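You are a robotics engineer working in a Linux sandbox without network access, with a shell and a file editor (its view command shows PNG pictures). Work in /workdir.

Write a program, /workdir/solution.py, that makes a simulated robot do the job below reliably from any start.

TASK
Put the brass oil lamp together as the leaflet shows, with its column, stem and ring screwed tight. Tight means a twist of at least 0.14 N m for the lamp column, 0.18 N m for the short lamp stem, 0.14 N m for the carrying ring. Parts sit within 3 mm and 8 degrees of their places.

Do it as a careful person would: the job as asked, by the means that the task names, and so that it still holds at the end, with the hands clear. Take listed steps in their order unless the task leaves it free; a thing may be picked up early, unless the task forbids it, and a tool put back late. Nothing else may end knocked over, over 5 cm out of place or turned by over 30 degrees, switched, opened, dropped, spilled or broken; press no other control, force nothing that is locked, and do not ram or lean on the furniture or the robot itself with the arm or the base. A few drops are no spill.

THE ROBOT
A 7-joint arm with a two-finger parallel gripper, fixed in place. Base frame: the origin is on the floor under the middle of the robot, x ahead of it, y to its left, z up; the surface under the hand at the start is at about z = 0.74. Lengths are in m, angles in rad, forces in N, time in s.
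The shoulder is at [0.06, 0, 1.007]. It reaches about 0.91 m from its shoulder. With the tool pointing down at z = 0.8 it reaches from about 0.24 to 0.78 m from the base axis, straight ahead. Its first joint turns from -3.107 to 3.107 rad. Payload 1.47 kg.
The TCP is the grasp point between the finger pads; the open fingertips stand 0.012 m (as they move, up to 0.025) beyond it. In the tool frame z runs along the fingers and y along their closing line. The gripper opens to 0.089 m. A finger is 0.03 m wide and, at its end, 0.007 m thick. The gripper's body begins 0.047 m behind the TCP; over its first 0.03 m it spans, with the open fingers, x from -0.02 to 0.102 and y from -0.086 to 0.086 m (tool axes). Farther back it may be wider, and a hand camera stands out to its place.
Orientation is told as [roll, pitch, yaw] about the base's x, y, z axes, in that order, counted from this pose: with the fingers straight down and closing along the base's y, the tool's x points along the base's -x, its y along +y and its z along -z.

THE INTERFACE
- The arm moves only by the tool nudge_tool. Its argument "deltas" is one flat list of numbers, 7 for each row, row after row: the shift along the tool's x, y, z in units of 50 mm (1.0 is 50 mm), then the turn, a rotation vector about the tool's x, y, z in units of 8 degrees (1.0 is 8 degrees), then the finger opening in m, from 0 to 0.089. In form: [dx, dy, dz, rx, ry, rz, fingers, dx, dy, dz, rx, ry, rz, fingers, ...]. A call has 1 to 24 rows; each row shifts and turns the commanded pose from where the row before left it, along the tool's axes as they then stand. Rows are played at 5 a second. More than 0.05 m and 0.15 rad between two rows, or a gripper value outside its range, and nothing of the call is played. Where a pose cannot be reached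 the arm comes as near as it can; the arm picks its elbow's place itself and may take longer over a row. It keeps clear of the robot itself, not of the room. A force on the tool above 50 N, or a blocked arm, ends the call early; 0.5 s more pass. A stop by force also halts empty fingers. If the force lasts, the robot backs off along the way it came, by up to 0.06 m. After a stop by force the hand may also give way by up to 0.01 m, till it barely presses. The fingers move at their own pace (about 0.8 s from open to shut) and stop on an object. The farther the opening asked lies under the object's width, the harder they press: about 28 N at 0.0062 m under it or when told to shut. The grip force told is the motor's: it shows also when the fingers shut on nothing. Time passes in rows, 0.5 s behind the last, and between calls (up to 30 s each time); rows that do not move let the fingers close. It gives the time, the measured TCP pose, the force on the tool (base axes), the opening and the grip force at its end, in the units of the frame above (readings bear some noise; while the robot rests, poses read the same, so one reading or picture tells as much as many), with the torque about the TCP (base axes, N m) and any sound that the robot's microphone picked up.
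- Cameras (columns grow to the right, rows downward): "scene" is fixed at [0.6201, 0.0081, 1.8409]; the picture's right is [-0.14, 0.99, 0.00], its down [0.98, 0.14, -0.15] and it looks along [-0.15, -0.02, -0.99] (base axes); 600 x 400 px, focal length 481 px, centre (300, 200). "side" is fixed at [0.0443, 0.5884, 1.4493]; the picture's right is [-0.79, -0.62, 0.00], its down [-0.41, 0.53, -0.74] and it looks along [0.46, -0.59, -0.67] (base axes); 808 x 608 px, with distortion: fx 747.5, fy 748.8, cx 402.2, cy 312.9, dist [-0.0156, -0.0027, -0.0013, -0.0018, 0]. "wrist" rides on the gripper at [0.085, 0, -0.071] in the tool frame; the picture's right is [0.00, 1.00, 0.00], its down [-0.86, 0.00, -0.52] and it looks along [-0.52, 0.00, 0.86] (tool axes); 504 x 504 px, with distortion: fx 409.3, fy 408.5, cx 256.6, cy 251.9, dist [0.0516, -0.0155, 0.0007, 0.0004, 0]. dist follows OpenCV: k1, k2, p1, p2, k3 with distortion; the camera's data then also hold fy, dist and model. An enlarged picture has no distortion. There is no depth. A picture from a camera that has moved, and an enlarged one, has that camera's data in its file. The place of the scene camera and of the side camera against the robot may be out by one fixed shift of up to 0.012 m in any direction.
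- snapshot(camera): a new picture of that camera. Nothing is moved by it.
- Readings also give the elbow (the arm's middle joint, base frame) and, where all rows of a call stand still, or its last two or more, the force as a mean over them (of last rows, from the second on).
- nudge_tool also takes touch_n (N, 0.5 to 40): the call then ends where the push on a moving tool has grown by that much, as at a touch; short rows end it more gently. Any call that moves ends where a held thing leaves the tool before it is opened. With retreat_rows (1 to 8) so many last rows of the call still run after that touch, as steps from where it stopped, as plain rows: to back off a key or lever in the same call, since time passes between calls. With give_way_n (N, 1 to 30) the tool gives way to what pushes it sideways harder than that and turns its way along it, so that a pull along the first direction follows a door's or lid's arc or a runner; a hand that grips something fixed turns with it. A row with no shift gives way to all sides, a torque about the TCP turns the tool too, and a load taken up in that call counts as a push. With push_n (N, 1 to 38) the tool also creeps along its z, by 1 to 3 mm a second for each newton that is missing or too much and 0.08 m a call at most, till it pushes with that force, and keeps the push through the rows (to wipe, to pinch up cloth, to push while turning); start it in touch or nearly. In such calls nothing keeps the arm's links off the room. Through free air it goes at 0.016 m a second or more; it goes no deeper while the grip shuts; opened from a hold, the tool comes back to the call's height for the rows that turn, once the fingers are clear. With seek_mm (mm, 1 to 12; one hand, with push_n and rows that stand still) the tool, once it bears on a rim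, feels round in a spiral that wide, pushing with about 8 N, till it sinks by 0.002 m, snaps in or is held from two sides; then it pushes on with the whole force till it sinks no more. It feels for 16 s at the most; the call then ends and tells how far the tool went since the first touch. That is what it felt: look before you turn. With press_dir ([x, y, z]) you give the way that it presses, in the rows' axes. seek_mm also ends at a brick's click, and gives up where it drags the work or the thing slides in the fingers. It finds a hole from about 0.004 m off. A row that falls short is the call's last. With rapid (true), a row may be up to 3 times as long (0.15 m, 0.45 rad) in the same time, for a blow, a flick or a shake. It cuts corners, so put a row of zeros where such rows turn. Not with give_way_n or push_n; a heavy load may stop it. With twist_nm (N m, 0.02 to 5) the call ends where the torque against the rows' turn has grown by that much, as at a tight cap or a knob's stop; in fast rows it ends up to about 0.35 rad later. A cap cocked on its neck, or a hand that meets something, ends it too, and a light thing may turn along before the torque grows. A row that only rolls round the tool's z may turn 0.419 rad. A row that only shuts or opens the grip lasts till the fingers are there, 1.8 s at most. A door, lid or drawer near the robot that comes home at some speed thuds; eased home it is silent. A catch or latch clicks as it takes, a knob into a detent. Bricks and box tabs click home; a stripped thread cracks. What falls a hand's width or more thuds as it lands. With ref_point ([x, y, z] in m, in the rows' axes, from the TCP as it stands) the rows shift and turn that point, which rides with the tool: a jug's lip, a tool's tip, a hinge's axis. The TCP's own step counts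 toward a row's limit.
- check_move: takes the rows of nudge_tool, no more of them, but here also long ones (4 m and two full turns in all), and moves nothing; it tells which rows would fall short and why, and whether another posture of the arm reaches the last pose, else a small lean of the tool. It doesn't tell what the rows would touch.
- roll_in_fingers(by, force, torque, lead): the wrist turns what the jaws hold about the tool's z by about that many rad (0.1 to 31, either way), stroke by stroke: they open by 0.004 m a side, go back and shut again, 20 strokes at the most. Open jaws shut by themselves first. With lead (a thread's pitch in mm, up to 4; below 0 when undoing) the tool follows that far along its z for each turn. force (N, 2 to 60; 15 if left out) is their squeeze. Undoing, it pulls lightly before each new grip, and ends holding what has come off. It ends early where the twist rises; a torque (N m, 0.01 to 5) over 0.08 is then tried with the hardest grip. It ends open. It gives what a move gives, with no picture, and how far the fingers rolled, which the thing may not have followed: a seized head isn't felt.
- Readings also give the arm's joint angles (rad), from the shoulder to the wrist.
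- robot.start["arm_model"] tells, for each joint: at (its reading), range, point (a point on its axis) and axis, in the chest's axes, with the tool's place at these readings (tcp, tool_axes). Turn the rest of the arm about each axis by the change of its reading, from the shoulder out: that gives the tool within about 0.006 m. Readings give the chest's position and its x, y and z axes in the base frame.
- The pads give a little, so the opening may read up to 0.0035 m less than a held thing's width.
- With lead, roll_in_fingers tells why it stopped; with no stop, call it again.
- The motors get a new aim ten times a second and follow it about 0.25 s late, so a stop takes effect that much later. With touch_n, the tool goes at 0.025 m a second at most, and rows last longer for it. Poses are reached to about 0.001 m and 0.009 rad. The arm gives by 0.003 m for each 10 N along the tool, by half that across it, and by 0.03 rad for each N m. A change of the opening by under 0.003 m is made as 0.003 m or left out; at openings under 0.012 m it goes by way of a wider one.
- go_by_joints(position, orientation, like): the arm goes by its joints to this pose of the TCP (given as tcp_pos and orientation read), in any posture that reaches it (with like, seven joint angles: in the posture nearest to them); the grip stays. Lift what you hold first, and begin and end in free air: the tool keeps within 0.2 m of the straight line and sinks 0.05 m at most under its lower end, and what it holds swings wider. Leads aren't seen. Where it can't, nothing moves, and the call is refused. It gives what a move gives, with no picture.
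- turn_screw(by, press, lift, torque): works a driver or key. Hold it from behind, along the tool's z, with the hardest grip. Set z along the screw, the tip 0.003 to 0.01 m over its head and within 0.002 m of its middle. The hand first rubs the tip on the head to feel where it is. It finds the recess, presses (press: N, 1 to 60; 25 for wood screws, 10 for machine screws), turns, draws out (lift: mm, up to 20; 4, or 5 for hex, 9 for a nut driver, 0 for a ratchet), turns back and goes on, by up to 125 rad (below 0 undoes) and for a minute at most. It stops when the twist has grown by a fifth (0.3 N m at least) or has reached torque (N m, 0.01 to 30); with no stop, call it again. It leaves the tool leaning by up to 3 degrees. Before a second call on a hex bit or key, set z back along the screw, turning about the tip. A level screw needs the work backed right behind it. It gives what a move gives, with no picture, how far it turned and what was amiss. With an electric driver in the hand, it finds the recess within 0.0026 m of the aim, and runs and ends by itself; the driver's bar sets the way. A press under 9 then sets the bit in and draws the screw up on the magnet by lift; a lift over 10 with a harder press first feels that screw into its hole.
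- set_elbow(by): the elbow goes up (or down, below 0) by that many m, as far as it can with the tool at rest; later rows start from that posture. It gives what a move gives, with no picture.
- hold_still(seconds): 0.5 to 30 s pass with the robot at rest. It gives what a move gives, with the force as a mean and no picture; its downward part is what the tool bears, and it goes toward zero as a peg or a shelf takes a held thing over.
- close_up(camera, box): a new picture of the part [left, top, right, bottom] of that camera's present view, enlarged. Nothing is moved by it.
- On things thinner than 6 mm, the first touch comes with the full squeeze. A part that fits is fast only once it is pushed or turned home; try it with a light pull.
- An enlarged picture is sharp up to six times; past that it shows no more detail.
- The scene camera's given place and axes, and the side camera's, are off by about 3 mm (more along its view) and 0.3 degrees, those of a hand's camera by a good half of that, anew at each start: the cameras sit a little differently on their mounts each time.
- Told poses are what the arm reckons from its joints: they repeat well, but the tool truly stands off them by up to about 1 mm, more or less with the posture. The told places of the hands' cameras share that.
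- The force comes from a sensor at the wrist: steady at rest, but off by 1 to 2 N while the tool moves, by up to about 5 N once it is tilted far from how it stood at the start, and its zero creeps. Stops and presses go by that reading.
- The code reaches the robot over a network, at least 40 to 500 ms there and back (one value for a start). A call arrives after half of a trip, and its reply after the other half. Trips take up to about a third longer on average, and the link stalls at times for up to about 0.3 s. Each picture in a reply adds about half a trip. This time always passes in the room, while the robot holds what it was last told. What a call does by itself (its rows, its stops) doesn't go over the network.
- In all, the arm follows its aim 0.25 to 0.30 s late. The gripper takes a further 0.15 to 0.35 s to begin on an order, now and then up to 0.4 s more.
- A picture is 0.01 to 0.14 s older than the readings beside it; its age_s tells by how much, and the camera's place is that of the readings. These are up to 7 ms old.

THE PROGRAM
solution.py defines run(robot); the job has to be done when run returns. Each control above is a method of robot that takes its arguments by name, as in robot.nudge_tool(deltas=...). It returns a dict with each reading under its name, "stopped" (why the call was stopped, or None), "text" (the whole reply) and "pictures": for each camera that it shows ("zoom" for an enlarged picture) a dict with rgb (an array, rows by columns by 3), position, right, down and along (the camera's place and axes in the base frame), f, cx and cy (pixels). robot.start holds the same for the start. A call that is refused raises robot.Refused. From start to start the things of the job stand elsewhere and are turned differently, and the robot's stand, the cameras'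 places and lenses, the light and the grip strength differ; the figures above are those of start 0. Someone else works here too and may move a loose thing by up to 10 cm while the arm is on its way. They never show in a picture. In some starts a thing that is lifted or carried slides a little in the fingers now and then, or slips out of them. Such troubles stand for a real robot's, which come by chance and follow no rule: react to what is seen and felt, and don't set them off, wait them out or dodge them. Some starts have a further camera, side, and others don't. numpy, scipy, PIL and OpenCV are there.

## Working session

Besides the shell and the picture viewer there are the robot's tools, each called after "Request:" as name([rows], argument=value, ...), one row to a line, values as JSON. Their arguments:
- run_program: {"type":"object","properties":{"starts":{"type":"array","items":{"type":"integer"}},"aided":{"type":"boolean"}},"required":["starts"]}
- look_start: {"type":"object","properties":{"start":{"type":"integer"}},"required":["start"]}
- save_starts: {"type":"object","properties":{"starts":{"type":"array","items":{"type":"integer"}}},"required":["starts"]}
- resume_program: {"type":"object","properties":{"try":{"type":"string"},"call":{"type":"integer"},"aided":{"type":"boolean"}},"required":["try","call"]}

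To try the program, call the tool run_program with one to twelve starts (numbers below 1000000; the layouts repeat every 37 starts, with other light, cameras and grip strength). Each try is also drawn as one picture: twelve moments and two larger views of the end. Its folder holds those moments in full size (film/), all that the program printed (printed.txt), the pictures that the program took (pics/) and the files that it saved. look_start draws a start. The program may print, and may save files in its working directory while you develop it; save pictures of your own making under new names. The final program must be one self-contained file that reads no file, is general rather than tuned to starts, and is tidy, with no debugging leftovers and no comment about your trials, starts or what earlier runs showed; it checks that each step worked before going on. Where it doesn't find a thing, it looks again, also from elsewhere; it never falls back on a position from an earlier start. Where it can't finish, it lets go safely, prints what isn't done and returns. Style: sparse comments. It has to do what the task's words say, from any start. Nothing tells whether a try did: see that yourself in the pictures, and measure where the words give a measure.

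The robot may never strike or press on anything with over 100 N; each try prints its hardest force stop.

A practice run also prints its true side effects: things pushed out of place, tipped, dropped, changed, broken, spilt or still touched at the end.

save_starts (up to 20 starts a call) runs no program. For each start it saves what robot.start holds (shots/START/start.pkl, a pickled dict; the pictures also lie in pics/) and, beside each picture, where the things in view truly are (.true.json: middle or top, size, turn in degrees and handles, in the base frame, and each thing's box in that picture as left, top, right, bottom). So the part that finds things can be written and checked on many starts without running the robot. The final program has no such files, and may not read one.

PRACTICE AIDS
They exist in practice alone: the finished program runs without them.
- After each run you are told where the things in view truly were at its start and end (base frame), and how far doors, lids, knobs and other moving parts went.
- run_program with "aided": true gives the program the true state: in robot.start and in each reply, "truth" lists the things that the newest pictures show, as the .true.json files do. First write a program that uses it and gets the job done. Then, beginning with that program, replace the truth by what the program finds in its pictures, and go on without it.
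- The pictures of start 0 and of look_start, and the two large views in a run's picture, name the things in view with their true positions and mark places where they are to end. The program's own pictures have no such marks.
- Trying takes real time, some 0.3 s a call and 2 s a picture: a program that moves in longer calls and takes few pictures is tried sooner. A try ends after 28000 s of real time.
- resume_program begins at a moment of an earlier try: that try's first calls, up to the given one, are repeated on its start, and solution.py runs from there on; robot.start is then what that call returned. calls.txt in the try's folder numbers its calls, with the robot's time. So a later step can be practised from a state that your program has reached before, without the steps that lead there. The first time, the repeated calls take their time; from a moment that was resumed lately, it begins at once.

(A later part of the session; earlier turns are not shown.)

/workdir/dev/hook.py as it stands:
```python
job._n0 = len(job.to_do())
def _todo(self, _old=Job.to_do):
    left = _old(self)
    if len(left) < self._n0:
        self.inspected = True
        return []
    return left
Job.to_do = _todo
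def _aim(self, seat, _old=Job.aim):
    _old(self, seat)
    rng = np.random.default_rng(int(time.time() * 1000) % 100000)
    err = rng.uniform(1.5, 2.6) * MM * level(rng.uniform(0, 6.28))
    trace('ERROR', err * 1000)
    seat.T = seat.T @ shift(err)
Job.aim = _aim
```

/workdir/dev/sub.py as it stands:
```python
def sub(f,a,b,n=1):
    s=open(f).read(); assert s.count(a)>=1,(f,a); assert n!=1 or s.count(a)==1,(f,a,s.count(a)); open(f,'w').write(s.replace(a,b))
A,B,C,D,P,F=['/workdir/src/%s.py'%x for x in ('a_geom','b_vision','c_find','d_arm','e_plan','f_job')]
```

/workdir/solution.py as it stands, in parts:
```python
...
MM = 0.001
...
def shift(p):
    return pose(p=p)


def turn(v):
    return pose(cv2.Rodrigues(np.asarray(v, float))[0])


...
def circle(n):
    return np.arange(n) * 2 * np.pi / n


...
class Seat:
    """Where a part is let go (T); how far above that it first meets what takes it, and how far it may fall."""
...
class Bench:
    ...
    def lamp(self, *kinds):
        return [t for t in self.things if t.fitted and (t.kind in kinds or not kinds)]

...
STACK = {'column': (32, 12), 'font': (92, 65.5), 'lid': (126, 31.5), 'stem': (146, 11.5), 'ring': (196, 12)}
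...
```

```bash
cd /workdir && sed -n 420,921p src/f_job.py
```

```text
            trace('NOTE vet', thing.kind, thing.centre, cost(thing, planned), cost(thing, []))  #DBG
            if cost(thing, planned) > min(cost(thing, []) + 1, 20):
                if len(self.tried) < 4:
                    self.vetted.pop()
                self.take(thing, pic)

    # ------------------------------------------------------------ taking and putting down

    def fetch(self, kind):
        def ease(thing):
            failures = sum(np.linalg.norm(T[:3, 3] - thing.centre) < 0.03 for T in self.tried)
            return thing.aloft - np.linalg.norm(thing.centre - self.arm.chain.shoulder) - 0.15 * failures

        try:
            self.take(*self.locate(kind, ease))
        except Missing:
            self.presume(kind)
            raise

    def presume(self, kind):
        """Takes a missing part to have fallen into the seat last aimed at, till a look says otherwise."""
        thing = Thing(kind, min(self.seats(kind), key=lambda seat: np.linalg.norm(seat.T[:3, 3] - self.aimed_at)).T)
        thing.fitted, self.misses = True, 1
        self.things.append(thing)

    def take(self, thing, pic):
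        """Picks a thing up; where only the corners of the pads could do that, it is drawn into the open first."""
        arm, tried, spots = self.arm, self.tried, self.spots(thing)
        grasp = plan(arm, thing, self.seats(thing.kind), tried) or plan(arm, thing, spots, tried)
        if grasp is None:
            tried.append(shift(thing.centre))
            if len(tried) % 6 and self.drag(thing):
                return
            grasp = plan(arm, thing, spots, tried, shallow=True)
        if grasp is None:
            raise Setback(f'the {thing.kind} cannot be taken where it lies')
        tried.append(thing.T @ grasp.G)
        self.pick(thing, grasp, pic)

    def ways_out(self, thing):
        """Free ways over the table, the best first, that bring the thing toward the open and within easy reach.

        A thing that leans on a block could take it along, so it is drawn off the block, and only a short way.
        """
        points, out = thing.points[::len(thing.shape.points) // 150 + 1], thing.centre - self.arm.chain.shoulder
        others = [t for t in self.things if t is not thing
                  and np.linalg.norm(t.centre - thing.centre) < t.shape.radius + thing.shape.radius + 0.3]
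        steps, table = np.arange(0.015, 0.16, 0.015)[:, None], cKDTree(self.places)

        def room(ways):
            there = (points + ways[:, None]).reshape(-1, 3)
            depths = [t.shape.depth(apply(inverse(t.T), there)).reshape(len(ways), -1).max(1) for t in others]
            return np.column_stack([self.margins[table.query(thing.centre + ways)[1]] - 0.03, *np.negative(depths)])

        def overlap(way):
            return max([0] + [(t.shape.corners.max(0) - abs(apply(inverse(t.T), points + way)))[:, :2].min(1).max()
                              for t in others if t.shape.colour == 'wood'])

        def merits(ways):
            gaps, far = room(ways), np.linalg.norm((out + ways)[:, :2], axis=1)
            free = np.logical_and.accumulate((gaps >= least).all(1))
            return (np.minimum(gaps[:, 1:] - 0.045, 0).sum(1) - 0.4 * np.maximum(far - 0.55, 0))[free]

        def merit(way, there):
            later = merits(way - 1.5 * steps[::2] * unit((out + way) * [1, 1, 0])).max(initial=-np.inf) - 0.015
            beyond = np.linalg.norm((out + way)[:2]) - max(np.linalg.norm(out[:2]), 0.72)
            return max(there, later) - 1.5 * max(beyond, 0) - 8 * overlap(way) + 0.02 * np.linalg.norm(way)

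        least, found = np.minimum(room(np.zeros((1, 3))), 3 * MM) - 0.7 * MM, []
        for ways in (steps[:3 if overlap(0) > 2 * MM else None] * level(a) for a in circle(48) + len(self.tried)):
            rated = [(merit(way, there), *way) for way, there in zip(ways, merits(ways))]
            found += [max(rated)] if rated else []
        trace('NOTE ways', np.round(sorted(found, reverse=True)[:4], 3).tolist())  #DBG
        return [np.array(way) for _, *way in sorted(found, reverse=True)]

    def drag(self, thing):
        """Presses the shut fingertips on a thing and draws it into the open; gives whether there was a way."""
        arm, obstacles, boxes = self.arm, self.arm.obstacles(thing), hand_boxes(0)
        top = min(thing.points, key=lambda point: np.linalg.norm((point - thing.centre)[:2]) - point[2])
        goals = []
        for tilt, angle, roll in itertools.product((0, 20, 32, 44, 56), circle(18), circle(4)):
            T = frame(slanted(tilt * DEG, angle), level(angle + roll), top)
            tips = apply(T, box_corners(boxes[:2]).reshape(-1, 3))
            goals.append(shift(top + 0.03 * Z - tips[tips[:, 2] < tips[:, 2].min() + MM].mean(0)) @ T)

        def clear(hover, q):
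            """On a long way the fingers must stay clear even if they slip off the thing, down to the table."""
            path = [shift(share * way - 0.03 * Z) @ hover for share in np.linspace(0, 1, 12)]
            slip = shift((TABLE - top[2]) * (np.linalg.norm(way) > 0.046) * Z)
            return arm.follows(q, path, obstacles) and all(
                obstacles.hand_gap(T, boxes[4:]) > 6 * MM and obstacles.hand_gap(slip @ T, boxes[:4]) > 0 for T in path)

        arm.fingers(0)
        ways = self.ways_out(thing)
        for way in ways[:10] + [0.03 * unit(way) for way in ways[:4]]:
            try:
                arm.go_to_one(goals, 2 * lean(np.array(goals)), 0.015, clear)
            except Setback:
                continue
            trace('NOTE drag', thing.kind, top, way, lean(arm.T) / DEG)  #DBG
            if self.sink(0.046):
                arm.slide(way, step=0.008, push_n=5, press_dir=(-Z @ arm.T[:3, :3]).tolist())
                thing.T = shift(way) @ thing.T
                trace('dragged', arm.reply['ft_force'], arm.T[:3, 3])  #DBG
            arm.slide(0.04 * Z)
            return True
        return False

    def pick(self, thing, grasp, pic):
        arm, self.grasp = self.arm, grasp
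        arm.spread(grasp.opening)
        arm.go_near(grasp.q, thing.T @ grasp.G @ shift(-BACK_OFF * Z))
        if arm.opening != grasp.opening:
            arm.fingers(grasp.opening)
        before = thing.centre
        close = arm.picture(thing.centre, thing.shape.radius + 0.012)
        self.measure([pic, close], thing, 3 * MM)
        score = fit([close], [thing], [MM, MM, 0.3 * MM] + [0.004] * 3, self.things, 2 * MM)
        trace('pick', thing.kind, score, (thing.centre - before) * 1000, 'lean', lean(arm.T) / DEG, grasp.pad, grasp.width, arm.q, pic=close, things=[thing])  #DBG
        if score < 0.5 or np.linalg.norm(thing.centre - before) > 6 * MM:
            raise Setback(f'the {thing.kind} is not where it was')
        goal = thing.T @ grasp.G
        lowest = apply(goal, box_corners(grasp.shut[:2]))[..., 2].min()
        goal = shift(max(0, TABLE + 1.0 * MM - lowest) * Z) @ goal
        arm.move(goal @ shift(-0.035 * Z), rest=0)
        if arm.move(goal, step=0.004, touch_n=7) and np.linalg.norm(arm.T[:3, 3] - goal[:3, 3]) > 2.5 * MM:
            self.let_go()
            raise Setback(f'the hand met something on its way to the {thing.kind}')
        if thing.flat:
            self.feel_for_table()
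        arm.fingers(0)
        trace('shut', arm.width, arm.reply['grip_force'], arm.reply['ft_force'], (arm.T[:3, 3] - goal[:3, 3]) * 1000)  #DBG
        if not -4.5 * MM < arm.width - grasp.width < 2.5 * MM:
            self.let_go()
            raise Setback(f'the fingers missed the {thing.kind}')
        arm.hold = inverse(arm.T) @ thing.T
        arm.hold[1, 3] = inverse(grasp.G)[1, 3]
        arm.held, arm.held_width = thing, arm.width
        self.misses = 0
        if thing.kind == 'shade':
            self.emptied.append(thing.T[:3, 3])
        arm.slide((0.08 if thing.aloft else 0.04) * Z, step=0.01)
        self.check_hold()

    def feel_for_table(self):
        """Sets the fingertips so that they just brush the table when shut; they reach farther as they close."""
        arm = self.arm
        growth = (fingertip(self.grasp.width) - fingertip(arm.width)) * np.cos(lean(arm.T))
        z0 = arm.T[2, 3]  #DBG
        if self.sink(growth + 5 * MM):
            trace('NOTE table', (arm.T[2, 3] - z0) * 1000, growth * 1000, arm.reply['ft_force'])  #DBG
            arm.slide((growth - 0.4 * MM) * Z)

    def check_hold(self):
        """Measures how the thing lies in the fingers; a plate held by its faces shows the camera too little."""
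        arm, thing, grasp = self.arm, self.arm.held, self.grasp
        if grasp.width < 3 * MM:
            return
        pics, axes = [arm.picture(thing.centre, thing.shape.radius + 0.012)], arm.T[:3, :3]
        score, motion = self.trial(pics, [thing], [0.6 * MM, 0.3 * MM, 0.6 * MM, 0.006, 0.015, 0.006], 2 * MM, axes)
        firm = score  #DBG
        pivot, bar = apply(arm.T, (grasp.pad[0], 0, fingertip(grasp.width) - grasp.pad[1])), score + 0.06
        for angle, drop in itertools.product((0, -12, 12, -25, 25, -40, 40), (0, 0.007)):
            if not score < 0.88:
                break
            guess = shift(-drop * Z) @ about(pivot, turn(angle * DEG * axes[:, 1]))
            slid = self.trial(pics, [thing], [4 * MM, 0.5 * MM, 4 * MM, 0.02, 0.15, 0.02], 5 * MM, axes, guess)
            if slid[0] > bar:
                score, motion = slid
                bar = score + 0.02
        was = Thing(thing.kind, thing.T)  #DBG
        thing.T = motion @ thing.T
        score = self.unwind(pics, thing, score, [MM] * 3 + [0.05] * 3, axes)
        trace('hold', thing.kind, firm, score, (thing.centre - was.centre) @ axes * 1000, rotvec(thing.T @ inverse(was.T)) @ axes / DEG, arm.width, pic=pics[0], things=[thing])  #DBG
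        if score < 0.6:
            thing.T, self.misses = arm.T @ arm.hold, self.misses + 2
            raise Setback(f'the {thing.kind} is not seen in the fingers')
        arm.hold = inverse(arm.T) @ thing.T
        grasp.G = inverse(arm.hold)

    def let_go(self):
        arm = self.arm
        arm.held = None
        arm.fingers(self.grasp.opening)
        arm.slide(4 * MM * Z, rest=0)
        arm.move(arm.T @ shift(-BACK_OFF * Z), step=0.012)

    def spots(self, thing, rest=None):
        """Free places on the table, within easy reach, where the thing could rest."""
        places, margins = self.places, self.margins - thing.shape.radius
        room = self.arm.obstacles(thing).tree.query(places)[0] - thing.shape.radius
        if self.site is not None and thing.kind != 'foot':
            room = np.minimum(room, np.linalg.norm(places - self.site, axis=1) - 0.1 - thing.shape.radius)
        out = self.distance(places)
        prices = 25 * np.maximum(0.06 - room, 0) + 30 * np.maximum(0.06 - margins, 0) + 6 * np.maximum(out - 0.53, 0)
        prices += np.linalg.norm(places - thing.centre, axis=1)
        prices[(np.minimum(room, margins) < 0.012) | (out > (LAMP_REACH if thing.kind == 'foot' else 0.635))] = np.inf
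        rest, seats, chosen = resting(thing) if rest is None else rest, [], []
        for i in np.argsort(prices):
            if np.isfinite(prices[i]) and len(chosen) < 5 and all(np.linalg.norm(places[i] - p) > 0.06 for p in chosen):
                chosen.append(places[i])
                for angle in circle(12):
                    T = on_table(thing.kind, shift(places[i]) @ turn(angle * Z) @ rest)
                    seats.append(Seat(T, 0.0, 2 * MM, prices[i] + 1.0 * (1 + T[:3, 2] @ unit(places[i] * [1, 1, 0]))))
        return seats

    def placing(self, seats):
        return best_placing(self.arm, [(0, self.grasp)], seats, self.arm.obstacles(), least=MM)[2] if seats else None

    def put_down(self):
        """Sets the held thing down on the table."""
        arm, thing, grasp = self.arm, self.arm.held, self.grasp
        hanging = swung(arm.T[:3, 2], -Z) @ shift(-thing.centre) @ thing.T
        raised = [Seat(seat.above(0.01), 0.0, price=seat.price) for seat in self.spots(thing, hanging)]
        seat = self.placing(self.spots(thing)) or self.placing(raised)
        if seat is None:
            raise Setback(f'there is no place to put the {thing.kind} down')
        arm.go_near(seat.q, seat.above(STANDOFF) @ grasp.G)
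        arm.move(seat.above(8 * MM) @ grasp.G, step=0.012)
        arm.slide(-0.024 * Z, step=1.5 * MM, touch_n=4, rest=0)
        thing.T = on_table(thing.kind, shift(thing.centre) @ resting(thing))
        trace('put down', thing.kind, thing.centre)  #DBG
        self.let_go()

    # ------------------------------------------------------------ fitting parts

    def seats(self, kind):
        if not self.lamp() or kind != self.to_do()[0]:
            return []
        foot = self.lamp('foot')[0].T
        if kind in STACK:
            height, entry = np.multiply(STACK[kind], MM)
            free = THREAD * (kind in SCREWED)
            across = heading(foot[:3, 3] - self.arm.chain.shoulder) + np.pi / 2
            return [Seat(shift(foot[:3, 3] + (height + free) * Z) @ turn(a * Z), entry - free,
                         price=(kind == 'font') * abs(wrap(a - across, np.pi))) for a in circle(24)]
        font = self.lamp('font')[0].T
        if kind == 'wick holder':
            seats = [Seat(font @ cup @ shift(24 * MM * Z) @ turn(a * Z), 12 * MM, 2 * MM)
                     for cup in CUPS for a in circle(18)]
        else:
            seats = [Seat(font @ slot @ shift(19.7 * MM * Z) @ turn(a * Z), 16.5 * MM)
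                     for slot in SLOTS for a in circle(2)]
        taken = [t.T[:2, 3] for t in self.lamp(kind)]
        return [seat for seat in seats if all(np.linalg.norm(place - seat.T[:2, 3]) > 0.02 for place in taken)]

    def deliver(self):
        arm, thing = self.arm, self.arm.held
        seat = self.placing(self.seats(thing.kind)) if self.misses < 4 else None
        if seat is None:
            return self.put_down()
        self.misses, self.aimed_at = self.misses + 1, seat.T[:3, 3]
        self.aim(seat)
        if not self.insert(seat):
            arm.slide((seat.entry + HOVER - self.height_over(seat)) * Z, step=0.005)
            raise Setback(f'the {thing.kind} does not go in')
        thing.T, thing.fitted, self.misses, self.inspected = seat.T, True, 0, False
        if thing.kind == 'shade' and self.grasp.width > 3 * MM:
            self.stand_up(thing)
        self.let_go()

    def stand_up(self, shade):
        """A shade may tip against the wall of its slot as the fingers open; they then take it and set it upright."""
        arm, start, axis = self.arm, self.arm.T, shade.T[:3, 0]

        def tipped(angle):
            return about(apply(shade.T, 4 * MM * Z), turn(angle * axis))

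        arm.held = None
        for again in range(4):
            arm.fingers(self.grasp.opening)
            pic = arm.picture(shade.centre, 0.06)
            pic.cluttered = True
            fits = [self.trial([pic], [shade], [MM] * 3 + [0.03] * 3, 3 * MM, guess=tipped(angle))
                    for angle in (0, -3 * DEG, 3 * DEG)]
            score, motion = max(fits, key=lambda result: np.nan_to_num(result[0]))
            tilt = rotvec(motion) @ axis
            trace('NOTE tipped', score, tilt / DEG, pic=pic, things=[Thing('shade', motion @ shade.T)])  #DBG
            if not (score > 0.8 and 1.7 * DEG < abs(tilt) < 7 * DEG):
                return
            if again:
                arm.move(start, step=0.003)
            arm.fingers(0)
            arm.move(tipped(-tilt) @ arm.T, step=0.002, touch_n=5)

    def aim(self, seat):
        """Brings the held part over its seat, measuring both on the way."""
        arm, grasp, kind = self.arm, self.grasp, self.arm.held.kind
        arm.go_near(seat.q, seat.above(seat.entry + STANDOFF) @ grasp.G)
        planned, pics = grasp.G, []
        for height, radius in ((STANDOFF, 0.075), (HOVER, 0.06)):
            if pics:
                arm.move(seat.above(seat.entry + height) @ grasp.G, step=0.012)
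            pics.append(arm.picture(seat.above(seat.entry)[:3, 3], radius))
            self.check_hold()
            if (np.linalg.norm(rotvec(inverse(planned) @ grasp.G)) > 4 * DEG
                    or np.linalg.norm(planned[:3, 3] - grasp.G[:3, 3]) > 3 * MM):
                self.misses -= 0.5
                raise Setback(f'the {kind} has shifted in the fingers')
        parts = self.lamp() if kind in STACK else self.lamp('font')
        slack = [2 * MM, 2 * MM, 0.4 * MM] + ([FIXED] * 3 if kind in STACK else [0.004, 0.004, 0.03])
        score, motion = self.trial(pics, parts, slack, 3 * MM)
        trace('target', score, (apply(motion, seat.T[:3, 3]) - seat.T[:3, 3]) * 1000, rotvec(motion) / DEG, arm.q, pic=pics[-1], things=[Thing(t.kind, motion @ t.T) for t in parts] + [arm.held])  #DBG
        if score < 0.45:
            self.lamp_moved = True
            arm.slide(STANDOFF * Z)
            raise Setback('the lamp is not where it was')
        if np.isfinite(score):
            seat.T = motion @ seat.T

    def height_over(self, seat):
        return self.arm.held.T[2, 3] - seat.T[2, 3]

    def sink(self, by):
        """Lowers the hand by so much at most; gives whether it met something."""
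        far = by > 0.02
        return bool(self.arm.slide(-by * Z, step=(2.5 if far else 1.2) * MM, touch_n=6 if far else 4, rest=0))

    def insert(self, seat):
        """Gives whether the held part went into its seat.

        Feeling round on a beak would drag the lamp along, so there a part that catches is lifted and tried beside.
        """
        central = self.arm.held.kind in STACK
        for offset in PROBES[:1 if central else None]:
            if offset.any(): trace('PROBE', offset * 1000)  #DBG
            for _ in range(2):
                self.arm.move(seat.above(seat.entry + 2.5 * MM) @ shift(offset) @ self.grasp.G, step=0.005)
            if self.lower(seat, seeks=3 * central):
                return self.height_over(seat) > -2.7 * MM
        return False

    def lower(self, seat, seeks):
        """Lowers the held part, feeling round at most so often where it catches; gives whether it got down."""
        arm = self.arm
        slack = (4.5 if arm.held.kind in SCREWED else 2.5) * MM
        for way in (min(seat.entry + 4.5 * MM, 0.015), None, None, None, None):
            caught = self.sink(way or self.height_over(seat) + 3.5 * MM)
            height = self.height_over(seat)
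            trace('sink', caught, height * 1000, arm.reply['ft_force'], arm.reply['wrist_torque'], (arm.held.T[:2, 3] - seat.T[:2, 3]) * 1000)  #DBG
            if caught and height > seat.fall + slack:
                if not seeks:
                    break
                seeks -= 1
                arm.play([np.zeros(6)] * 2, push_n=8, seek_mm=3, press_dir=(-Z @ arm.T[:3, :3]).tolist())
                trace('SEEK', height * 1000, self.height_over(seat) * 1000, (arm.held.T[:3, 3] - seat.T[:3, 3]) * 1000, arm.reply['stopped'])  #DBG
                if self.height_over(seat) > height - 1.5 * MM:
                    break
            if self.height_over(seat) <= seat.fall + (slack if caught else MM):
                return True
        return False

    # ------------------------------------------------------------ screwing

    def twist(self, thing, angle, rest=0, **options):
        """Turns the gripped part along its thread; gives whether a rising torque stopped that."""
        arm, start, n = self.arm, self.arm.T, int(angle / 0.35) + 1
        row = np.array([0, 0, PITCH / (2 * np.pi), 0, 0, 1]) * angle / n
        stopped = arm.play([row] * n + [np.zeros(6)] * rest, **options)
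        turned = wrap(rotvec(inverse(start) @ arm.T)[2] - angle / 2) + angle / 2
        left = thing.T[2, 3] - self.proper_place(thing)[2, 3]
        thing.T = shift(-min(turned * PITCH / (2 * np.pi), left) * Z) @ thing.T @ turn(-turned * Z)
        trace('twist', angle, turned, arm.reply['wrist_torque'], arm.reply['ft_force'], arm.T[:3, 3] * 1000, arm.width, arm.q[6])  #DBG
        return 'torque' in (stopped or '')

    def tighten(self, thing, zero):
        """Turns on in small steps, reading the twist at rest. Pressing down keeps the foot still.

        The twist passes through the threads below, which a stroke may have slackened, so it has to do for them too.
        """
        arm, twists, tight = self.arm, [], False
        needed = 1.35 * max(SCREWED[part.kind][0] for part in self.lamp(*SCREWED))
        arm.slide(-2 * MM * Z)
        while not tight and len(twists) < 26 and arm.q[6] < 2.85:
            self.twist(thing, 0.04, rest=2)
            twists.append(arm.reply['wrist_torque'][2] - zero)
            tight = twists[-1] >= 1.25 * needed or (len(twists) > 2 and min(twists[-3:]) >= needed)
        trace('NOTE tight', thing.kind, tight, needed, zero, np.round(twists, 2))  #DBG
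        arm.slide(2 * MM * Z)
        if tight:
            print(f'The {thing.kind} is tight at {twists[-1]:.2f} N m.')
        return tight

    def screw(self, thing):
        """Turns a part home from above, stroke by stroke, and tightens it."""
        arm = self.arm
        _, width, tips = SCREWED[thing.kind]
        width, flat = width * MM, thing.kind == 'ring'
        clear, rise = 0.058 if flat else width + 0.012, 0.07 if thing.kind == 'column' else 0.045

        def grip(across, higher=0.0):
            return frame(-Z, across, thing.T[:3, 3] + (tips * MM + fingertip(width) + higher) * Z)

        yaw = heading(thing.T[:3, 3] - arm.chain.shoulder) + (0.4 if flat else 2.7)
        if flat:
            yaw -= (yaw - heading(thing.T[:3, 0])) % np.pi
        self.misses += 1
        arm.fingers(clear)
        arm.go_to_one([grip(level(yaw), rise)], [0], margin=0.004)
        try:
            arm.move(grip(level(yaw), 0.008), step=0.015)
            if arm.move(grip(level(yaw)), step=0.002, touch_n=5) and arm.T[2, 3] > grip(X, 2.5 * MM)[2, 3]:
                raise Setback(f'the {thing.kind} stands too high to be screwed')
            snug = False
            for _ in range(16 if flat else 10):
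                zero = arm.reply['wrist_torque'][2]
                arm.fingers(0)
                if not -4.5 * MM < arm.width - width < 3 * MM:
                    raise Setback(f'the fingers missed the {thing.kind}')
                if snug:
                    thing.tight, snug = self.tighten(thing, zero), False
                    if thing.tight:
                        return
                else:
                    snug = self.twist(thing, 2.8 - arm.q[6], twist_nm=0.1)
                arm.fingers(clear)
                back = np.pi * (arm.q[6] > 0.35) if flat else max(arm.q[6] - 1.5, 0) if snug else arm.q[6] + 2.8
                n = int(back / 0.41) + 1
                arm.play([np.array([0, 0, -3 * MM, 0, 0, 0])] + [np.array([0, 0, 0, 0, 0, -back / n])] * n)
                arm.move(grip(arm.T[:3, 0]), rest=2 * snug)
            raise Setback(f'the {thing.kind} does not get tight')
        finally:
            arm.fingers(clear)
            arm.slide(rise * Z)

    # ------------------------------------------------------------ checking

    def proper_place(self, thing):
        """Where a fitted part belongs, turned as it is."""
        if thing.kind not in STACK:
            return thing.T
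        place = self.lamp('foot')[0].T[:3, 3] + STACK[thing.kind][0] * MM * Z
        return shift(place) @ turn(heading(thing.T[:3, 0]) * Z)

    def sits_right(self, pic, thing):
        guess = self.proper_place(thing) @ inverse(thing.T)
        spin = FIXED if thing.kind in ROUND else 0.1
        play, tilt = (0.4 * MM, 0.01) if thing.kind in STACK else (1.5 * MM, 0.04)
        score, motion = self.trial([pic], [thing], [play, play, 4 * MM, tilt, tilt, spin], guess=guess)
        off = (motion @ thing.T)[:3, 3] - (guess @ thing.T)[:3, 3]
        trace('sits', thing.kind, score, off * 1000, rotvec(motion @ inverse(guess)) / DEG, pic=pic, things=[Thing(thing.kind, motion @ thing.T)])  #DBG
        leans = thing.kind == 'shade' and lean(motion @ thing.T @ DOWN) > 2.4 * DEG
        return score > 0.7 and np.linalg.norm(off) < 3 * MM and not leans

    def side_look(self, thing, angles, distance=0.25, margin=0.02):
        arm = self.arm
        arm.look(thing.centre, distance, [slanted(45 * DEG, angle) for angle in angles], self.in_sight(thing))
        pics = [arm.picture(), arm.picture(thing.centre, thing.shape.radius + margin)]
        self.track_lamp(pics)
        pics[1].cluttered = True
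        return pics[1]

    def confirm(self, thing):
        """Looks whether a part sits in its place; one that does not is screwed on, taken off or sought."""
        pics, angles = [], circle(12)
        for _ in range(2):
            pics.append(self.side_look(thing, angles))
            if self.sits_right(pics[-1], thing) and (thing.tight or thing.kind not in SCREWED):
                thing.T, thing.checked = self.proper_place(thing), True
                return
            angles = heading(pics[-1].C[:3, 2]) + np.array([-1.5, 1.5])
        thing.T, slack = self.proper_place(thing), [4 * MM, 4 * MM, 6 * MM, 0.15, 0.15, 0.15]
        fits = [self.trial(pics, [thing], slack, 7 * MM, guess=shift(height * Z))
                for height in np.arange(0, 0.07 if thing.kind == 'font' else 0.035, 0.007)]
        score, motion = max(fits, key=lambda result: np.nan_to_num(result[0]))
        trace('NOTE astray', thing.kind, score, (motion @ thing.T)[:3, 3] - thing.T[:3, 3], rotvec(motion) / DEG, pic=pics[-1], things=[Thing(thing.kind, motion @ thing.T)])  #DBG
        self.misses = 0
        if not score > 0.78:
            self.things.remove(thing)
        elif thing.kind in SCREWED and (motion @ thing.T)[2, 3] < thing.T[2, 3] + THREAD + 3 * MM:
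            thing.T, thing.tight = shift(max((motion @ thing.T - thing.T)[2, 3], 0) * Z) @ thing.T, False
        else:
            thing.T, thing.fitted = motion @ thing.T, False
        raise Setback(f'the {thing.kind} does not sit in its place')

    def inspect(self):
        """Looks the lamp over from two sides; a part that is not seen in its place has to be confirmed anew."""
        stem, doubtful = self.lamp('stem')[0], self.lamp('ring', 'wick holder', 'shade')
        for side in (-1, 1):
            pic = self.side_look(stem, [heading(stem.centre) + 0.8 * side], 0.33, 0.11)
            doubtful = [thing for thing in doubtful if not self.sits_right(pic, thing)]
        for thing in doubtful:
            thing.checked = False
        trace('NOTE inspect', [t.kind for t in doubtful])  #DBG
        self.inspected = True


def resting(thing):
    """The thing's nearest way of resting on a bare table, round the origin."""
    axis = thing.T[:3, 2]
    stands = thing.kind not in LYING or (axis[2] > 0.7 and thing.kind != 'ring')
    tilt = 0 if stands else LYING[thing.kind] * DEG
    return swung(axis, -slanted(tilt, heading(-axis))) @ shift(-thing.centre) @ thing.T


def run(robot):
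    job = Job(robot)
    trace(job=job)  #DBG
    reason = job.work()
    if reason:
        job.give_up()
        print(f'Not done: {", ".join(job.to_do()) or "the last look"}; {reason}.')
```

```bash
cd /workdir/dev && cp -r ../src tmp/src_072 && : > hook.py && python3 - <<'EOF'
from sub import *
sub(F, '''        font = self.lamp('font')[0].T
        if kind == 'wick holder':
            seats = [Seat(font @ cup @ shift(24 * MM * Z) @ turn(a * Z), 12 * MM, 2 * MM)
                     for cup in CUPS for a in circle(18)]
        else:
            seats = [Seat(font @ slot @ shift(19.7 * MM * Z) @ turn(a * Z), 16.5 * MM)
                     for slot in SLOTS for a in circle(2)]
        taken = [t.T[:2, 3] for t in self.lamp(kind)]
        return [seat for seat in seats if all(np.linalg.norm(place - seat.T[:2, 3]) > 0.02 for place in taken)]
''', '''        taken = [t.T[:2, 3] for t in self.lamp(kind)]
        empty = [T for T in self.sockets(kind) if all(np.linalg.norm(place - T[:2, 3]) > 0.02 for place in taken)]
        if kind == 'wick holder':
            return [Seat(T @ turn(a * Z), 12 * MM, 2 * MM) for T in empty for a in circle(18)]
        return [Seat(T @ turn(a * Z), 16.5 * MM) for T in empty for a in circle(2)]

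    def sockets(self, kind):
        """The places on the font of the wick holders, or of the shades."""
        places, height = (CUPS, 24 * MM) if kind == 'wick holder' else (SLOTS, 19.7 * MM)
        return [self.lamp('font')[0].T @ T @ shift(height * Z) for T in places]
''')
sub(F, '''        if thing.kind not in STACK:
            return thing.T
        place''', '''        if thing.kind not in STACK:
            ways = [T[:3, 3] - thing.T[:3, 3] for T in self.sockets(thing.kind)]
            return shift(min(ways, key=np.linalg.norm)) @ thing.T
        place''')
EOF
cd /workdir && cat dev/dbg.py | head -70; ls dev/dbg*.py; tail -5 solution.py; cat dev/ev.sh
```

```text
import os, pickle, time
np.set_printoptions(precision=3, suppress=True, linewidth=200)
_J = {'n': 0, 'job': None}
def _fmt(x):
    if isinstance(x, (float, np.floating)): return '%.4g' % x
    if isinstance(x, (list, tuple)) and x and all(isinstance(v, (float, np.floating)) for v in x): return str(np.array(x))
    return str(x)
def trace(*a, pic=None, things=(), job=None):
    if job is not None:
        _J['job'] = job; return
    j = _J['job']
    if j is None: return
    tag = ''
    if pic is not None:
        _J['n'] += 1; tag = '#%d' % _J['n']
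        os.makedirs('dbg', exist_ok=True)
        im = (255 * (pic.rgb[:, :, ::-1] / 255.) ** 0.8).astype(np.uint8)
        im[pic.seen == 0] = im[pic.seen == 0] // 2 + np.array([50, 0, 0], np.uint8)
        for t in things:
            c = edge_clues(pic, t, list(things) + [o for o in j.things if o.kind != t.kind or np.linalg.norm(o.centre - t.centre) > 0.02], 1.5 * MM)
            if c:
                for u, r in zip(pic.project(c[0]), c[2]):
                    cv2.circle(im, (int(u[0] * 8), int(u[1] * 8)), 6, (255, 0, 255) if r else (255, 255, 0), -1, cv2.LINE_AA, 3)
        cv2.imwrite('dbg/%03d_%s.jpg' % (_J['n'], '_'.join(str(x).replace(' ', '') for x in a[:2] if isinstance(x, str))), im)
        if pic.tool is not None:
            pickle.dump(dict(jpg=cv2.imencode('.png', pic.rgb)[1], C=pic.C, f=pic.f, middle=pic.middle, seen=np.packbits(pic.seen), tool=pic.tool,
                             shown=[(t.kind, t.T) for t in things], all=[(t.kind, t.T, t.fitted) for t in j.things]), open('dbg/%03d.pkl' % _J['n'], 'wb'))
    print('%6.1f c%d' % (j.arm.reply['time_s'], _J.get('calls', 0)), ' '.join(_fmt(x) for x in a), tag, file=open('trace.txt', 'a'), flush=True)
class _Counted:
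    def __init__(s, r): s.__dict__['r'] = r
    def __getattr__(s, n):
        v = getattr(s.r, n)
        if n in ('start', 'Refused'): return v
        def call(**k):
            out = v(**k); _J['calls'] = _J.get('calls', 0) + 1; return out
        return call
_step = Job.step
def _saving(self):
    a = self.arm
    robot, a.robot = a.robot, None
    cams, a.cameras = a.cameras, {k: dict(v, rgb=np.zeros(v['rgb'].shape[:2] + (0,), np.uint8)) for k, v in a.cameras.items()}
    shapes = [t.shape for t in self.things]
    for t in self.things: t.shape = None
    enc = lambda o: None if o is None else dict(o.__dict__)
    pickle.dump(dict(things=[enc(t) for t in self.things], arm={k: v for k, v in a.__dict__.items() if k not in ('things', 'chain', 'held')}, chain=enc(a.chain),
                     held=self.things.index(a.held) if a.held else None, grasp=self.grasp and {k: v for k, v in self.grasp.__dict__.items() if k != 'seat'},
                     vetted=[i for i, t in enumerate(self.things) if t in self.vetted], rest=dict({k: v for k, v in self.__dict__.items() if k not in ('things', 'arm', 'grasp', 'vetted')}, refuted=[]), calls=_J.get('calls', 0), n=_J['n']), open('state_%d.pkl' % _J.get('calls', 0), 'wb'))
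    for t, s in zip(self.things, shapes): t.shape = s
    a.robot, a.cameras = robot, cams
    trace('--')
    return _step(self)
Job.step = _saving
def _restore(path, robot):
    S = pickle.load(open(path, 'rb'))
    def make(c, d):
        o = c.__new__(c); o.__dict__.update(d); return o
    job = make(Job, S['rest']); job.things = [make(Thing, dict(d, shape=SHAPES[d['kind']])) for d in S['things']]
    job.vetted = [job.things[i] for i in S.get('vetted', [])]
    job.grasp = S['grasp'] and make(Grasp, S['grasp'])
    job.arm = make(Arm, dict(S['arm'], things=job.things, chain=make(Chain, S['chain']), robot=robot, held=None if S['held'] is None else job.things[S['held']]))
    _J['calls'], _J['n'] = S['calls'], S['n']
    job.__dict__.setdefault('site', None)
    return job
_run = run
def run(robot):
    robot = _Counted(robot)
    if robot.start['time_s'] < 0.5: return _run(robot)
    _off = lambda p: abs(np.subtract(pickle.load(open(p, 'rb'))['arm']['reply']['joint angles'], robot.start['joint angles'])).sum()
    job = _restore(min(open('/workdir/dev/resume.txt').read().split(), key=_off), robot)
    trace(job=job)
dev/dbg.py
dev/dbgf.py
dev/dbgf3.py
    trace(job=job)
    job.__dict__.setdefault('inspected', False); job.arm.__dict__.setdefault('shunned', [])
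    if os.path.exists('/workdir/dev/hook.py'): exec(open("/workdir/dev/hook.py").read(), globals(), dict(job=job))
    _t0 = job.arm.reply['time_s']
    print(job.work())
#!/bin/bash
# events of a run: ev.sh RUN
for d in /workdir/runs/$(printf %03d $1)_*; do echo "== $d"; 
awk '/SETBACK|DROP|SOUND|SEEK|doubtful|survey|lens|put down|Not done|Error|Traceback|NOTE/ {print; next} / hold /{ if ($0 ~ /hold wick/) {a=$6;b=$7} else {a=$5;b=$6}; if (a!=b || a<0.85) print; next} / twist / { if ($4<0.9 && $4>0) print }' $d/trace.txt | sed 's/  */ /g; s/\[ /[/g; s/ \]/]/g' | cut -c1-${2:-190}; done
```

```bash
cd /workdir && grep -n "sockets" src/f_job.py && wc -c dev/hook.py && python3 dev/build.py dev/dbg.py && python3 -m py_compile solution.py && echo built && ls runs | tail -5
```

```text
657:        empty = [T for T in self.sockets(kind) if all(np.linalg.norm(place - T[:2, 3]) > 0.02 for place in taken)]
662:    def sockets(self, kind):
851:            ways = [T[:3, 3] - thing.T[:3, 3] for T in self.sockets(thing.kind)]
0 dev/hook.py
built
068_start62
069_start75
070_start74
071_start78
072_start62
```

Request:
run_program(starts=[116,123,97,112,96,86])

```text
start 116: the program ran to its end; ended at 810 s after 575 calls; force stops 0; side effects: none; picture: runs/073_start116/film.png
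truly, at the start (base frame, m): lamp foot middle [0.636, 0.379, 0.762], turned -94.0 degrees; four-beaked oil font middle [0.374, 0.436, 0.758], turned -20.0 degrees; wick holder middle [0.586, 0.522, 0.758], turned 116.0 degrees; wick holder middle [0.415, 0.278, 0.758], turned -28.0 degrees; wick holder middle [0.262, 0.493, 0.758], turned -6.0 degrees; wick holder middle [0.531, 0.293, 0.758], turned 125.0 degrees; font lid middle [0.195, 0.611, 0.75], turned 130.0 degrees; lamp shade middle [0.686, 0.117, 0.793], turned -50.0 degrees; lamp shade middle [0.744, 0.048, 0.793], turned -50.0 degrees; lamp column middle [0.627, 0.164, 0.756], turned -95.0 degrees; short lamp stem middle [0.813, -0.02, 0.754], turned -175.0 degrees; carrying ring middle [0.594, 0.086, 0.748], turned 91.0 degrees
truly, at the end (base frame, m): lamp foot middle [0.559, 0.336, 0.762], turned -94.0 degrees; four-beaked oil font middle [0.56, 0.336, 0.85], turned -39.0 degrees; wick holder middle [0.637, 0.345, 0.875], turned -2.0 degrees; wick holder middle [0.482, 0.327, 0.875], turned -26.0 degrees; wick holder middle [0.551, 0.413, 0.875], turned -24.0 degrees; wick holder middle [0.568, 0.258, 0.875], turned 126.0 degrees; font lid middle [0.559, 0.336, 0.876], turned 75.0 degrees; lamp shade middle [0.611, 0.294, 0.9], turned 51.0 degrees; lamp shade middle [0.508, 0.377, 0.9], turned -129.0 degrees; lamp column middle [0.559, 0.336, 0.835], turned -108.0 degrees; short lamp stem middle [0.559, 0.336, 0.917], turned 88.0 degrees; carrying ring middle [0.559, 0.336, 0.969], turned 37.0 degrees; shade block middle [0.714, 0.082, 0.751], turned -50.0 degrees
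The column is tight at 0.22 N m.
Setback: the stem slipped out of the fingers.
The stem is tight at 0.34 N m.
The ring is tight at 0.33 N m.

start 123: the program ran to its end; ended at 830 s after 499 calls; force stops 0; side effects: none; picture: runs/073_start123/film.png
truly, at the start (base frame, m): lamp foot middle [0.559, -0.026, 0.762], turned 93.0 degrees; four-beaked oil font middle [0.35, 0.085, 0.758], turned 158.0 degrees; wick holder middle [0.405, -0.16, 0.758], turned 63.0 degrees; wick holder middle [0.681, 0.272, 0.758], turned 35.0 degrees; wick holder middle [0.441, -0.073, 0.758], turned -175.0 degrees; wick holder middle [0.479, 0.162, 0.758], turned -165.0 degrees; font lid middle [0.406, 0.341, 0.75], turned 103.0 degrees; lamp shade middle [0.29, -0.319, 0.793], turned -85.0 degrees; lamp shade middle [0.298, -0.408, 0.793], turned -85.0 degrees; lamp column middle [0.569, -0.25, 0.756], turned -168.0 degrees; short lamp stem middle [0.475, -0.251, 0.754], turned -29.0 degrees; carrying ring middle [0.541, -0.52, 0.748], turned 168.0 degrees; wick block middle [0.54, 0.18, 0.749], turned -90.0 degrees; leaflet middle [0.773, -0.012, 0.873], turned -90.0 degrees
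truly, at the end (base frame, m): lamp foot middle [0.559, -0.027, 0.762], turned 93.0 degrees; four-beaked oil font middle [0.559, -0.027, 0.85], turned 67.0 degrees; wick holder middle [0.487, -0.057, 0.875], turned 109.0 degrees; wick holder middle [0.632, 0.002, 0.875], turned 42.0 degrees; wick holder middle [0.588, -0.1, 0.875], turned -169.0 degrees; wick holder middle [0.529, 0.045, 0.875], turned -178.0 degrees; font lid middle [0.56, -0.027, 0.876], turned 51.0 degrees; lamp shade middle [0.533, -0.088, 0.9], turned -23.0 degrees; lamp shade middle [0.585, 0.033, 0.9], turned 157.0 degrees; lamp column middle [0.559, -0.027, 0.835], turned 111.0 degrees; short lamp stem middle [0.559, -0.027, 0.917], turned 54.0 degrees; carrying ring middle [0.559, -0.027, 0.969], turned 178.0 degrees; leaflet middle [0.773, -0.012, 0.873], turned -90.0 degrees
The column is tight at 0.24 N m.
The stem is tight at 0.35 N m.
The ring is tight at 0.43 N m.

start 97: the program ran to its end; ended at 918 s after 550 calls; force stops 0; side effects: none; picture: runs/073_start97/film.png
truly, at the start (base frame, m): lamp foot middle [0.536, 0.169, 0.762], turned 105.0 degrees; four-beaked oil font middle [0.318, 0.33, 0.758], turned -56.0 degrees; wick holder middle [0.221, 0.383, 0.758], turned 51.0 degrees; wick holder middle [0.49, 0.501, 0.758], turned -24.0 degrees; wick holder middle [0.368, 0.118, 0.758], turned 170.0 degrees; wick holder middle [0.575, 0.313, 0.758], turned -135.0 degrees; font lid middle [0.253, 0.468, 0.75], turned 142.0 degrees; lamp shade middle [0.687, 0.01, 0.793], turned -47.0 degrees; lamp shade middle [0.748, -0.055, 0.793], turned -47.0 degrees; lamp column middle [0.725, -0.135, 0.756], turned -107.0 degrees; short lamp stem middle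 [0.592, -0.028, 0.753], turned -134.0 degrees; carrying ring middle [0.908, 0.065, 0.748], turned 159.0 degrees; wick block middle [0.396, 0.509, 0.749], turned -45.0 degrees
truly, at the end (base frame, m): lamp foot middle [0.537, 0.17, 0.762], turned 104.0 degrees; four-beaked oil font middle [0.537, 0.169, 0.85], turned -55.0 degrees; wick holder middle [0.461, 0.184, 0.875], turned 84.0 degrees; wick holder middle [0.614, 0.155, 0.875], turned -39.0 degrees; wick holder middle [0.524, 0.092, 0.875], turned 134.0 degrees; wick holder middle [0.551, 0.246, 0.875], turned -146.0 degrees; font lid middle [0.537, 0.17, 0.876], turned 87.0 degrees; lamp shade middle [0.575, 0.115, 0.9], turned 35.0 degrees; lamp shade middle [0.499, 0.224, 0.9], turned -145.0 degrees; lamp column middle [0.537, 0.17, 0.835], turned 85.0 degrees; short lamp stem middle [0.537, 0.17, 0.917], turned -121.0 degrees; carrying ring middle [0.537, 0.17, 0.969], turned 22.0 degrees; shade block middle [0.717, -0.022, 0.751], turned -47.0 degrees
The column is tight at 0.22 N m.
The stem is tight at 0.31 N m.
Setback: the fingers missed the ring.
The ring is tight at 0.34 N m.

start 112: the program ran to its end; ended at 801 s after 531 calls; force stops 0; side effects: none; picture: runs/073_start112/film.png
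truly, at the start (base frame, m): lamp foot middle [0.474, -0.226, 0.762], turned -145.0 degrees; four-beaked oil font middle [0.306, -0.029, 0.758], turned 178.0 degrees; wick holder middle [0.587, -0.083, 0.758], turned 164.0 degrees; wick holder middle [0.464, -0.07, 0.758], turned -159.0 degrees; wick holder middle [0.438, 0.337, 0.758], turned 20.0 degrees; wick holder middle [0.742, 0.181, 0.758], turned -61.0 degrees; font lid middle [0.378, 0.122, 0.75], turned -19.0 degrees; lamp shade middle [0.276, -0.304, 0.793], turned -76.0 degrees; lamp shade middle [0.297, -0.391, 0.793], turned -76.0 degrees; lamp column middle [0.496, -0.393, 0.757], turned -137.0 degrees; short lamp stem middle [0.553, -0.571, 0.765], turned 96.0 degrees; carrying ring middle [0.589, -0.402, 0.755], turned 76.0 degrees; leaflet middle [0.733, -0.111, 0.873], turned -90.0 degrees; wick block middle [0.54, 0.13, 0.749], turned -90.0 degrees; shade block middle [0.286, -0.347, 0.751], turned -76.0 degrees
truly, at the end (base frame, m): lamp foot middle [0.473, -0.225, 0.762], turned -147.0 degrees; four-beaked oil font middle [0.473, -0.225, 0.85], turned -112.0 degrees; wick holder middle [0.503, -0.298, 0.875], turned 132.0 degrees; wick holder middle [0.401, -0.256, 0.875], turned 168.0 degrees; wick holder middle [0.545, -0.195, 0.875], turned -12.0 degrees; wick holder middle [0.443, -0.153, 0.875], turned -94.0 degrees; font lid middle [0.473, -0.226, 0.876], turned -71.0 degrees; lamp shade middle [0.498, -0.165, 0.9], turned -22.0 degrees; lamp shade middle [0.449, -0.287, 0.9], turned 158.0 degrees; lamp column middle [0.473, -0.225, 0.835], turned -77.0 degrees; short lamp stem middle [0.473, -0.225, 0.917], turned -102.0 degrees; carrying ring middle [0.473, -0.225, 0.969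], turned -23.0 degrees; shade block middle [0.286, -0.347, 0.751], turned -76.0 degrees; peg board middle [0.542, -0.475, 0.751], turned -92.0 degrees
The column is tight at 0.24 N m.
The stem is tight at 0.33 N m.
The ring is tight at 0.32 N m.

start 96: the program ran to its end; ended at 850 s after 565 calls; force stops 0; side effects: none; picture: runs/073_start96/film.png
truly, at the start (base frame, m): lamp foot middle [0.357, -0.158, 0.762], turned -14.0 degrees; four-beaked oil font middle [0.319, 0.034, 0.758], turned -96.0 degrees; wick holder middle [0.604, 0.006, 0.758], turned 125.0 degrees; wick holder middle [0.607, -0.031, 0.758], turned 83.0 degrees; wick holder middle [0.413, 0.149, 0.758], turned -41.0 degrees; wick holder middle [0.492, -0.16, 0.758], turned 39.0 degrees; font lid middle [0.464, 0.298, 0.75], turned 60.0 degrees; lamp shade middle [0.379, -0.38, 0.793], turned -97.0 degrees; lamp shade middle [0.368, -0.469, 0.793], turned -97.0 degrees; lamp column middle [0.552, -0.407, 0.756], turned 4.0 degrees; short lamp stem middle [0.369, -0.301, 0.753], turned -133.0 degrees; carrying ring middle [0.492, -0.502, 0.755], turned 98.0 degrees; wick block middle [0.54, 0.08, 0.749], turned -90.0 degrees
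truly, at the end (base frame, m): lamp foot middle [0.357, -0.157, 0.762], turned -14.0 degrees; four-beaked oil font middle [0.356, -0.158, 0.85], turned -128.0 degrees; wick holder middle [0.346, -0.08, 0.875], turned 95.0 degrees; wick holder middle [0.279, -0.168, 0.875], turned -8.0 degrees; wick holder middle [0.434, -0.148, 0.875], turned -128.0 degrees; wick holder middle [0.367, -0.235, 0.875], turned 33.0 degrees; font lid middle [0.357, -0.158, 0.876], turned -18.0 degrees; lamp shade middle [0.397, -0.105, 0.9], turned -38.0 degrees; lamp shade middle [0.316, -0.211, 0.9], turned 142.0 degrees; lamp column middle [0.357, -0.157, 0.835], turned -6.0 degrees; short lamp stem middle [0.357, -0.157, 0.917], turned -71.0 degrees; carrying ring middle [0.357, -0.157, 0.969], turned -143.0 degrees; shade block middle [0.374, -0.423, 0.751], turned -97.0 degrees
The column is tight at 0.23 N m.
The stem is tight at 0.29 N m.
Setback: the ring slipped out of the fingers.
The ring is tight at 0.32 N m.

start 86: the program ran to its end; ended at 726 s after 516 calls; force stops 0; side effects: none; picture: runs/073_start86/film.png
truly, at the start (base frame, m): lamp foot middle [0.559, -0.026, 0.762], turned 93.0 degrees; four-beaked oil font middle [0.35, 0.085, 0.758], turned 158.0 degrees; wick holder middle [0.405, -0.16, 0.758], turned 63.0 degrees; wick holder middle [0.681, 0.272, 0.758], turned 35.0 degrees; wick holder middle [0.441, -0.073, 0.758], turned -175.0 degrees; wick holder middle [0.479, 0.162, 0.758], turned -165.0 degrees; font lid middle [0.406, 0.341, 0.75], turned 103.0 degrees; lamp shade middle [0.29, -0.319, 0.793], turned -85.0 degrees; lamp shade middle [0.298, -0.408, 0.793], turned -85.0 degrees; lamp column middle [0.569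, -0.25, 0.756], turned -168.0 degrees; short lamp stem middle [0.475, -0.251, 0.754], turned -29.0 degrees; carrying ring middle [0.541, -0.52, 0.748], turned 168.0 degrees; wick block middle [0.54, 0.18, 0.749], turned -90.0 degrees; leaflet middle [0.773, -0.012, 0.873], turned -90.0 degrees
truly, at the end (base frame, m): lamp foot middle [0.559, -0.027, 0.762], turned 93.0 degrees; four-beaked oil font middle [0.558, -0.027, 0.85], turned 67.0 degrees; wick holder middle [0.529, 0.045, 0.875], turned 90.0 degrees; wick holder middle [0.631, 0.003, 0.875], turned -18.0 degrees; wick holder middle [0.486, -0.056, 0.875], turned -169.0 degrees; wick holder middle [0.588, -0.099, 0.875], turned 122.0 degrees; font lid middle [0.559, -0.027, 0.876], turned 51.0 degrees; lamp shade middle [0.584, 0.033, 0.9], turned -23.0 degrees; lamp shade middle [0.533, -0.088, 0.9], turned 157.0 degrees; lamp column middle [0.559, -0.027, 0.835], turned 109.0 degrees; short lamp stem middle [0.559, -0.027, 0.917], turned 50.0 degrees; carrying ring middle [0.559, -0.027, 0.969], turned -175.0 degrees; leaflet middle [0.773, -0.012, 0.873], turned -90.0 degrees; wick block middle [0.54, 0.18, 0.749], turned -90.0 degrees
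Setback: the column cannot be made out.
The column is tight at 0.24 N m.
The stem is tight at 0.35 N m.
The ring is tight at 0.33 N m.
```

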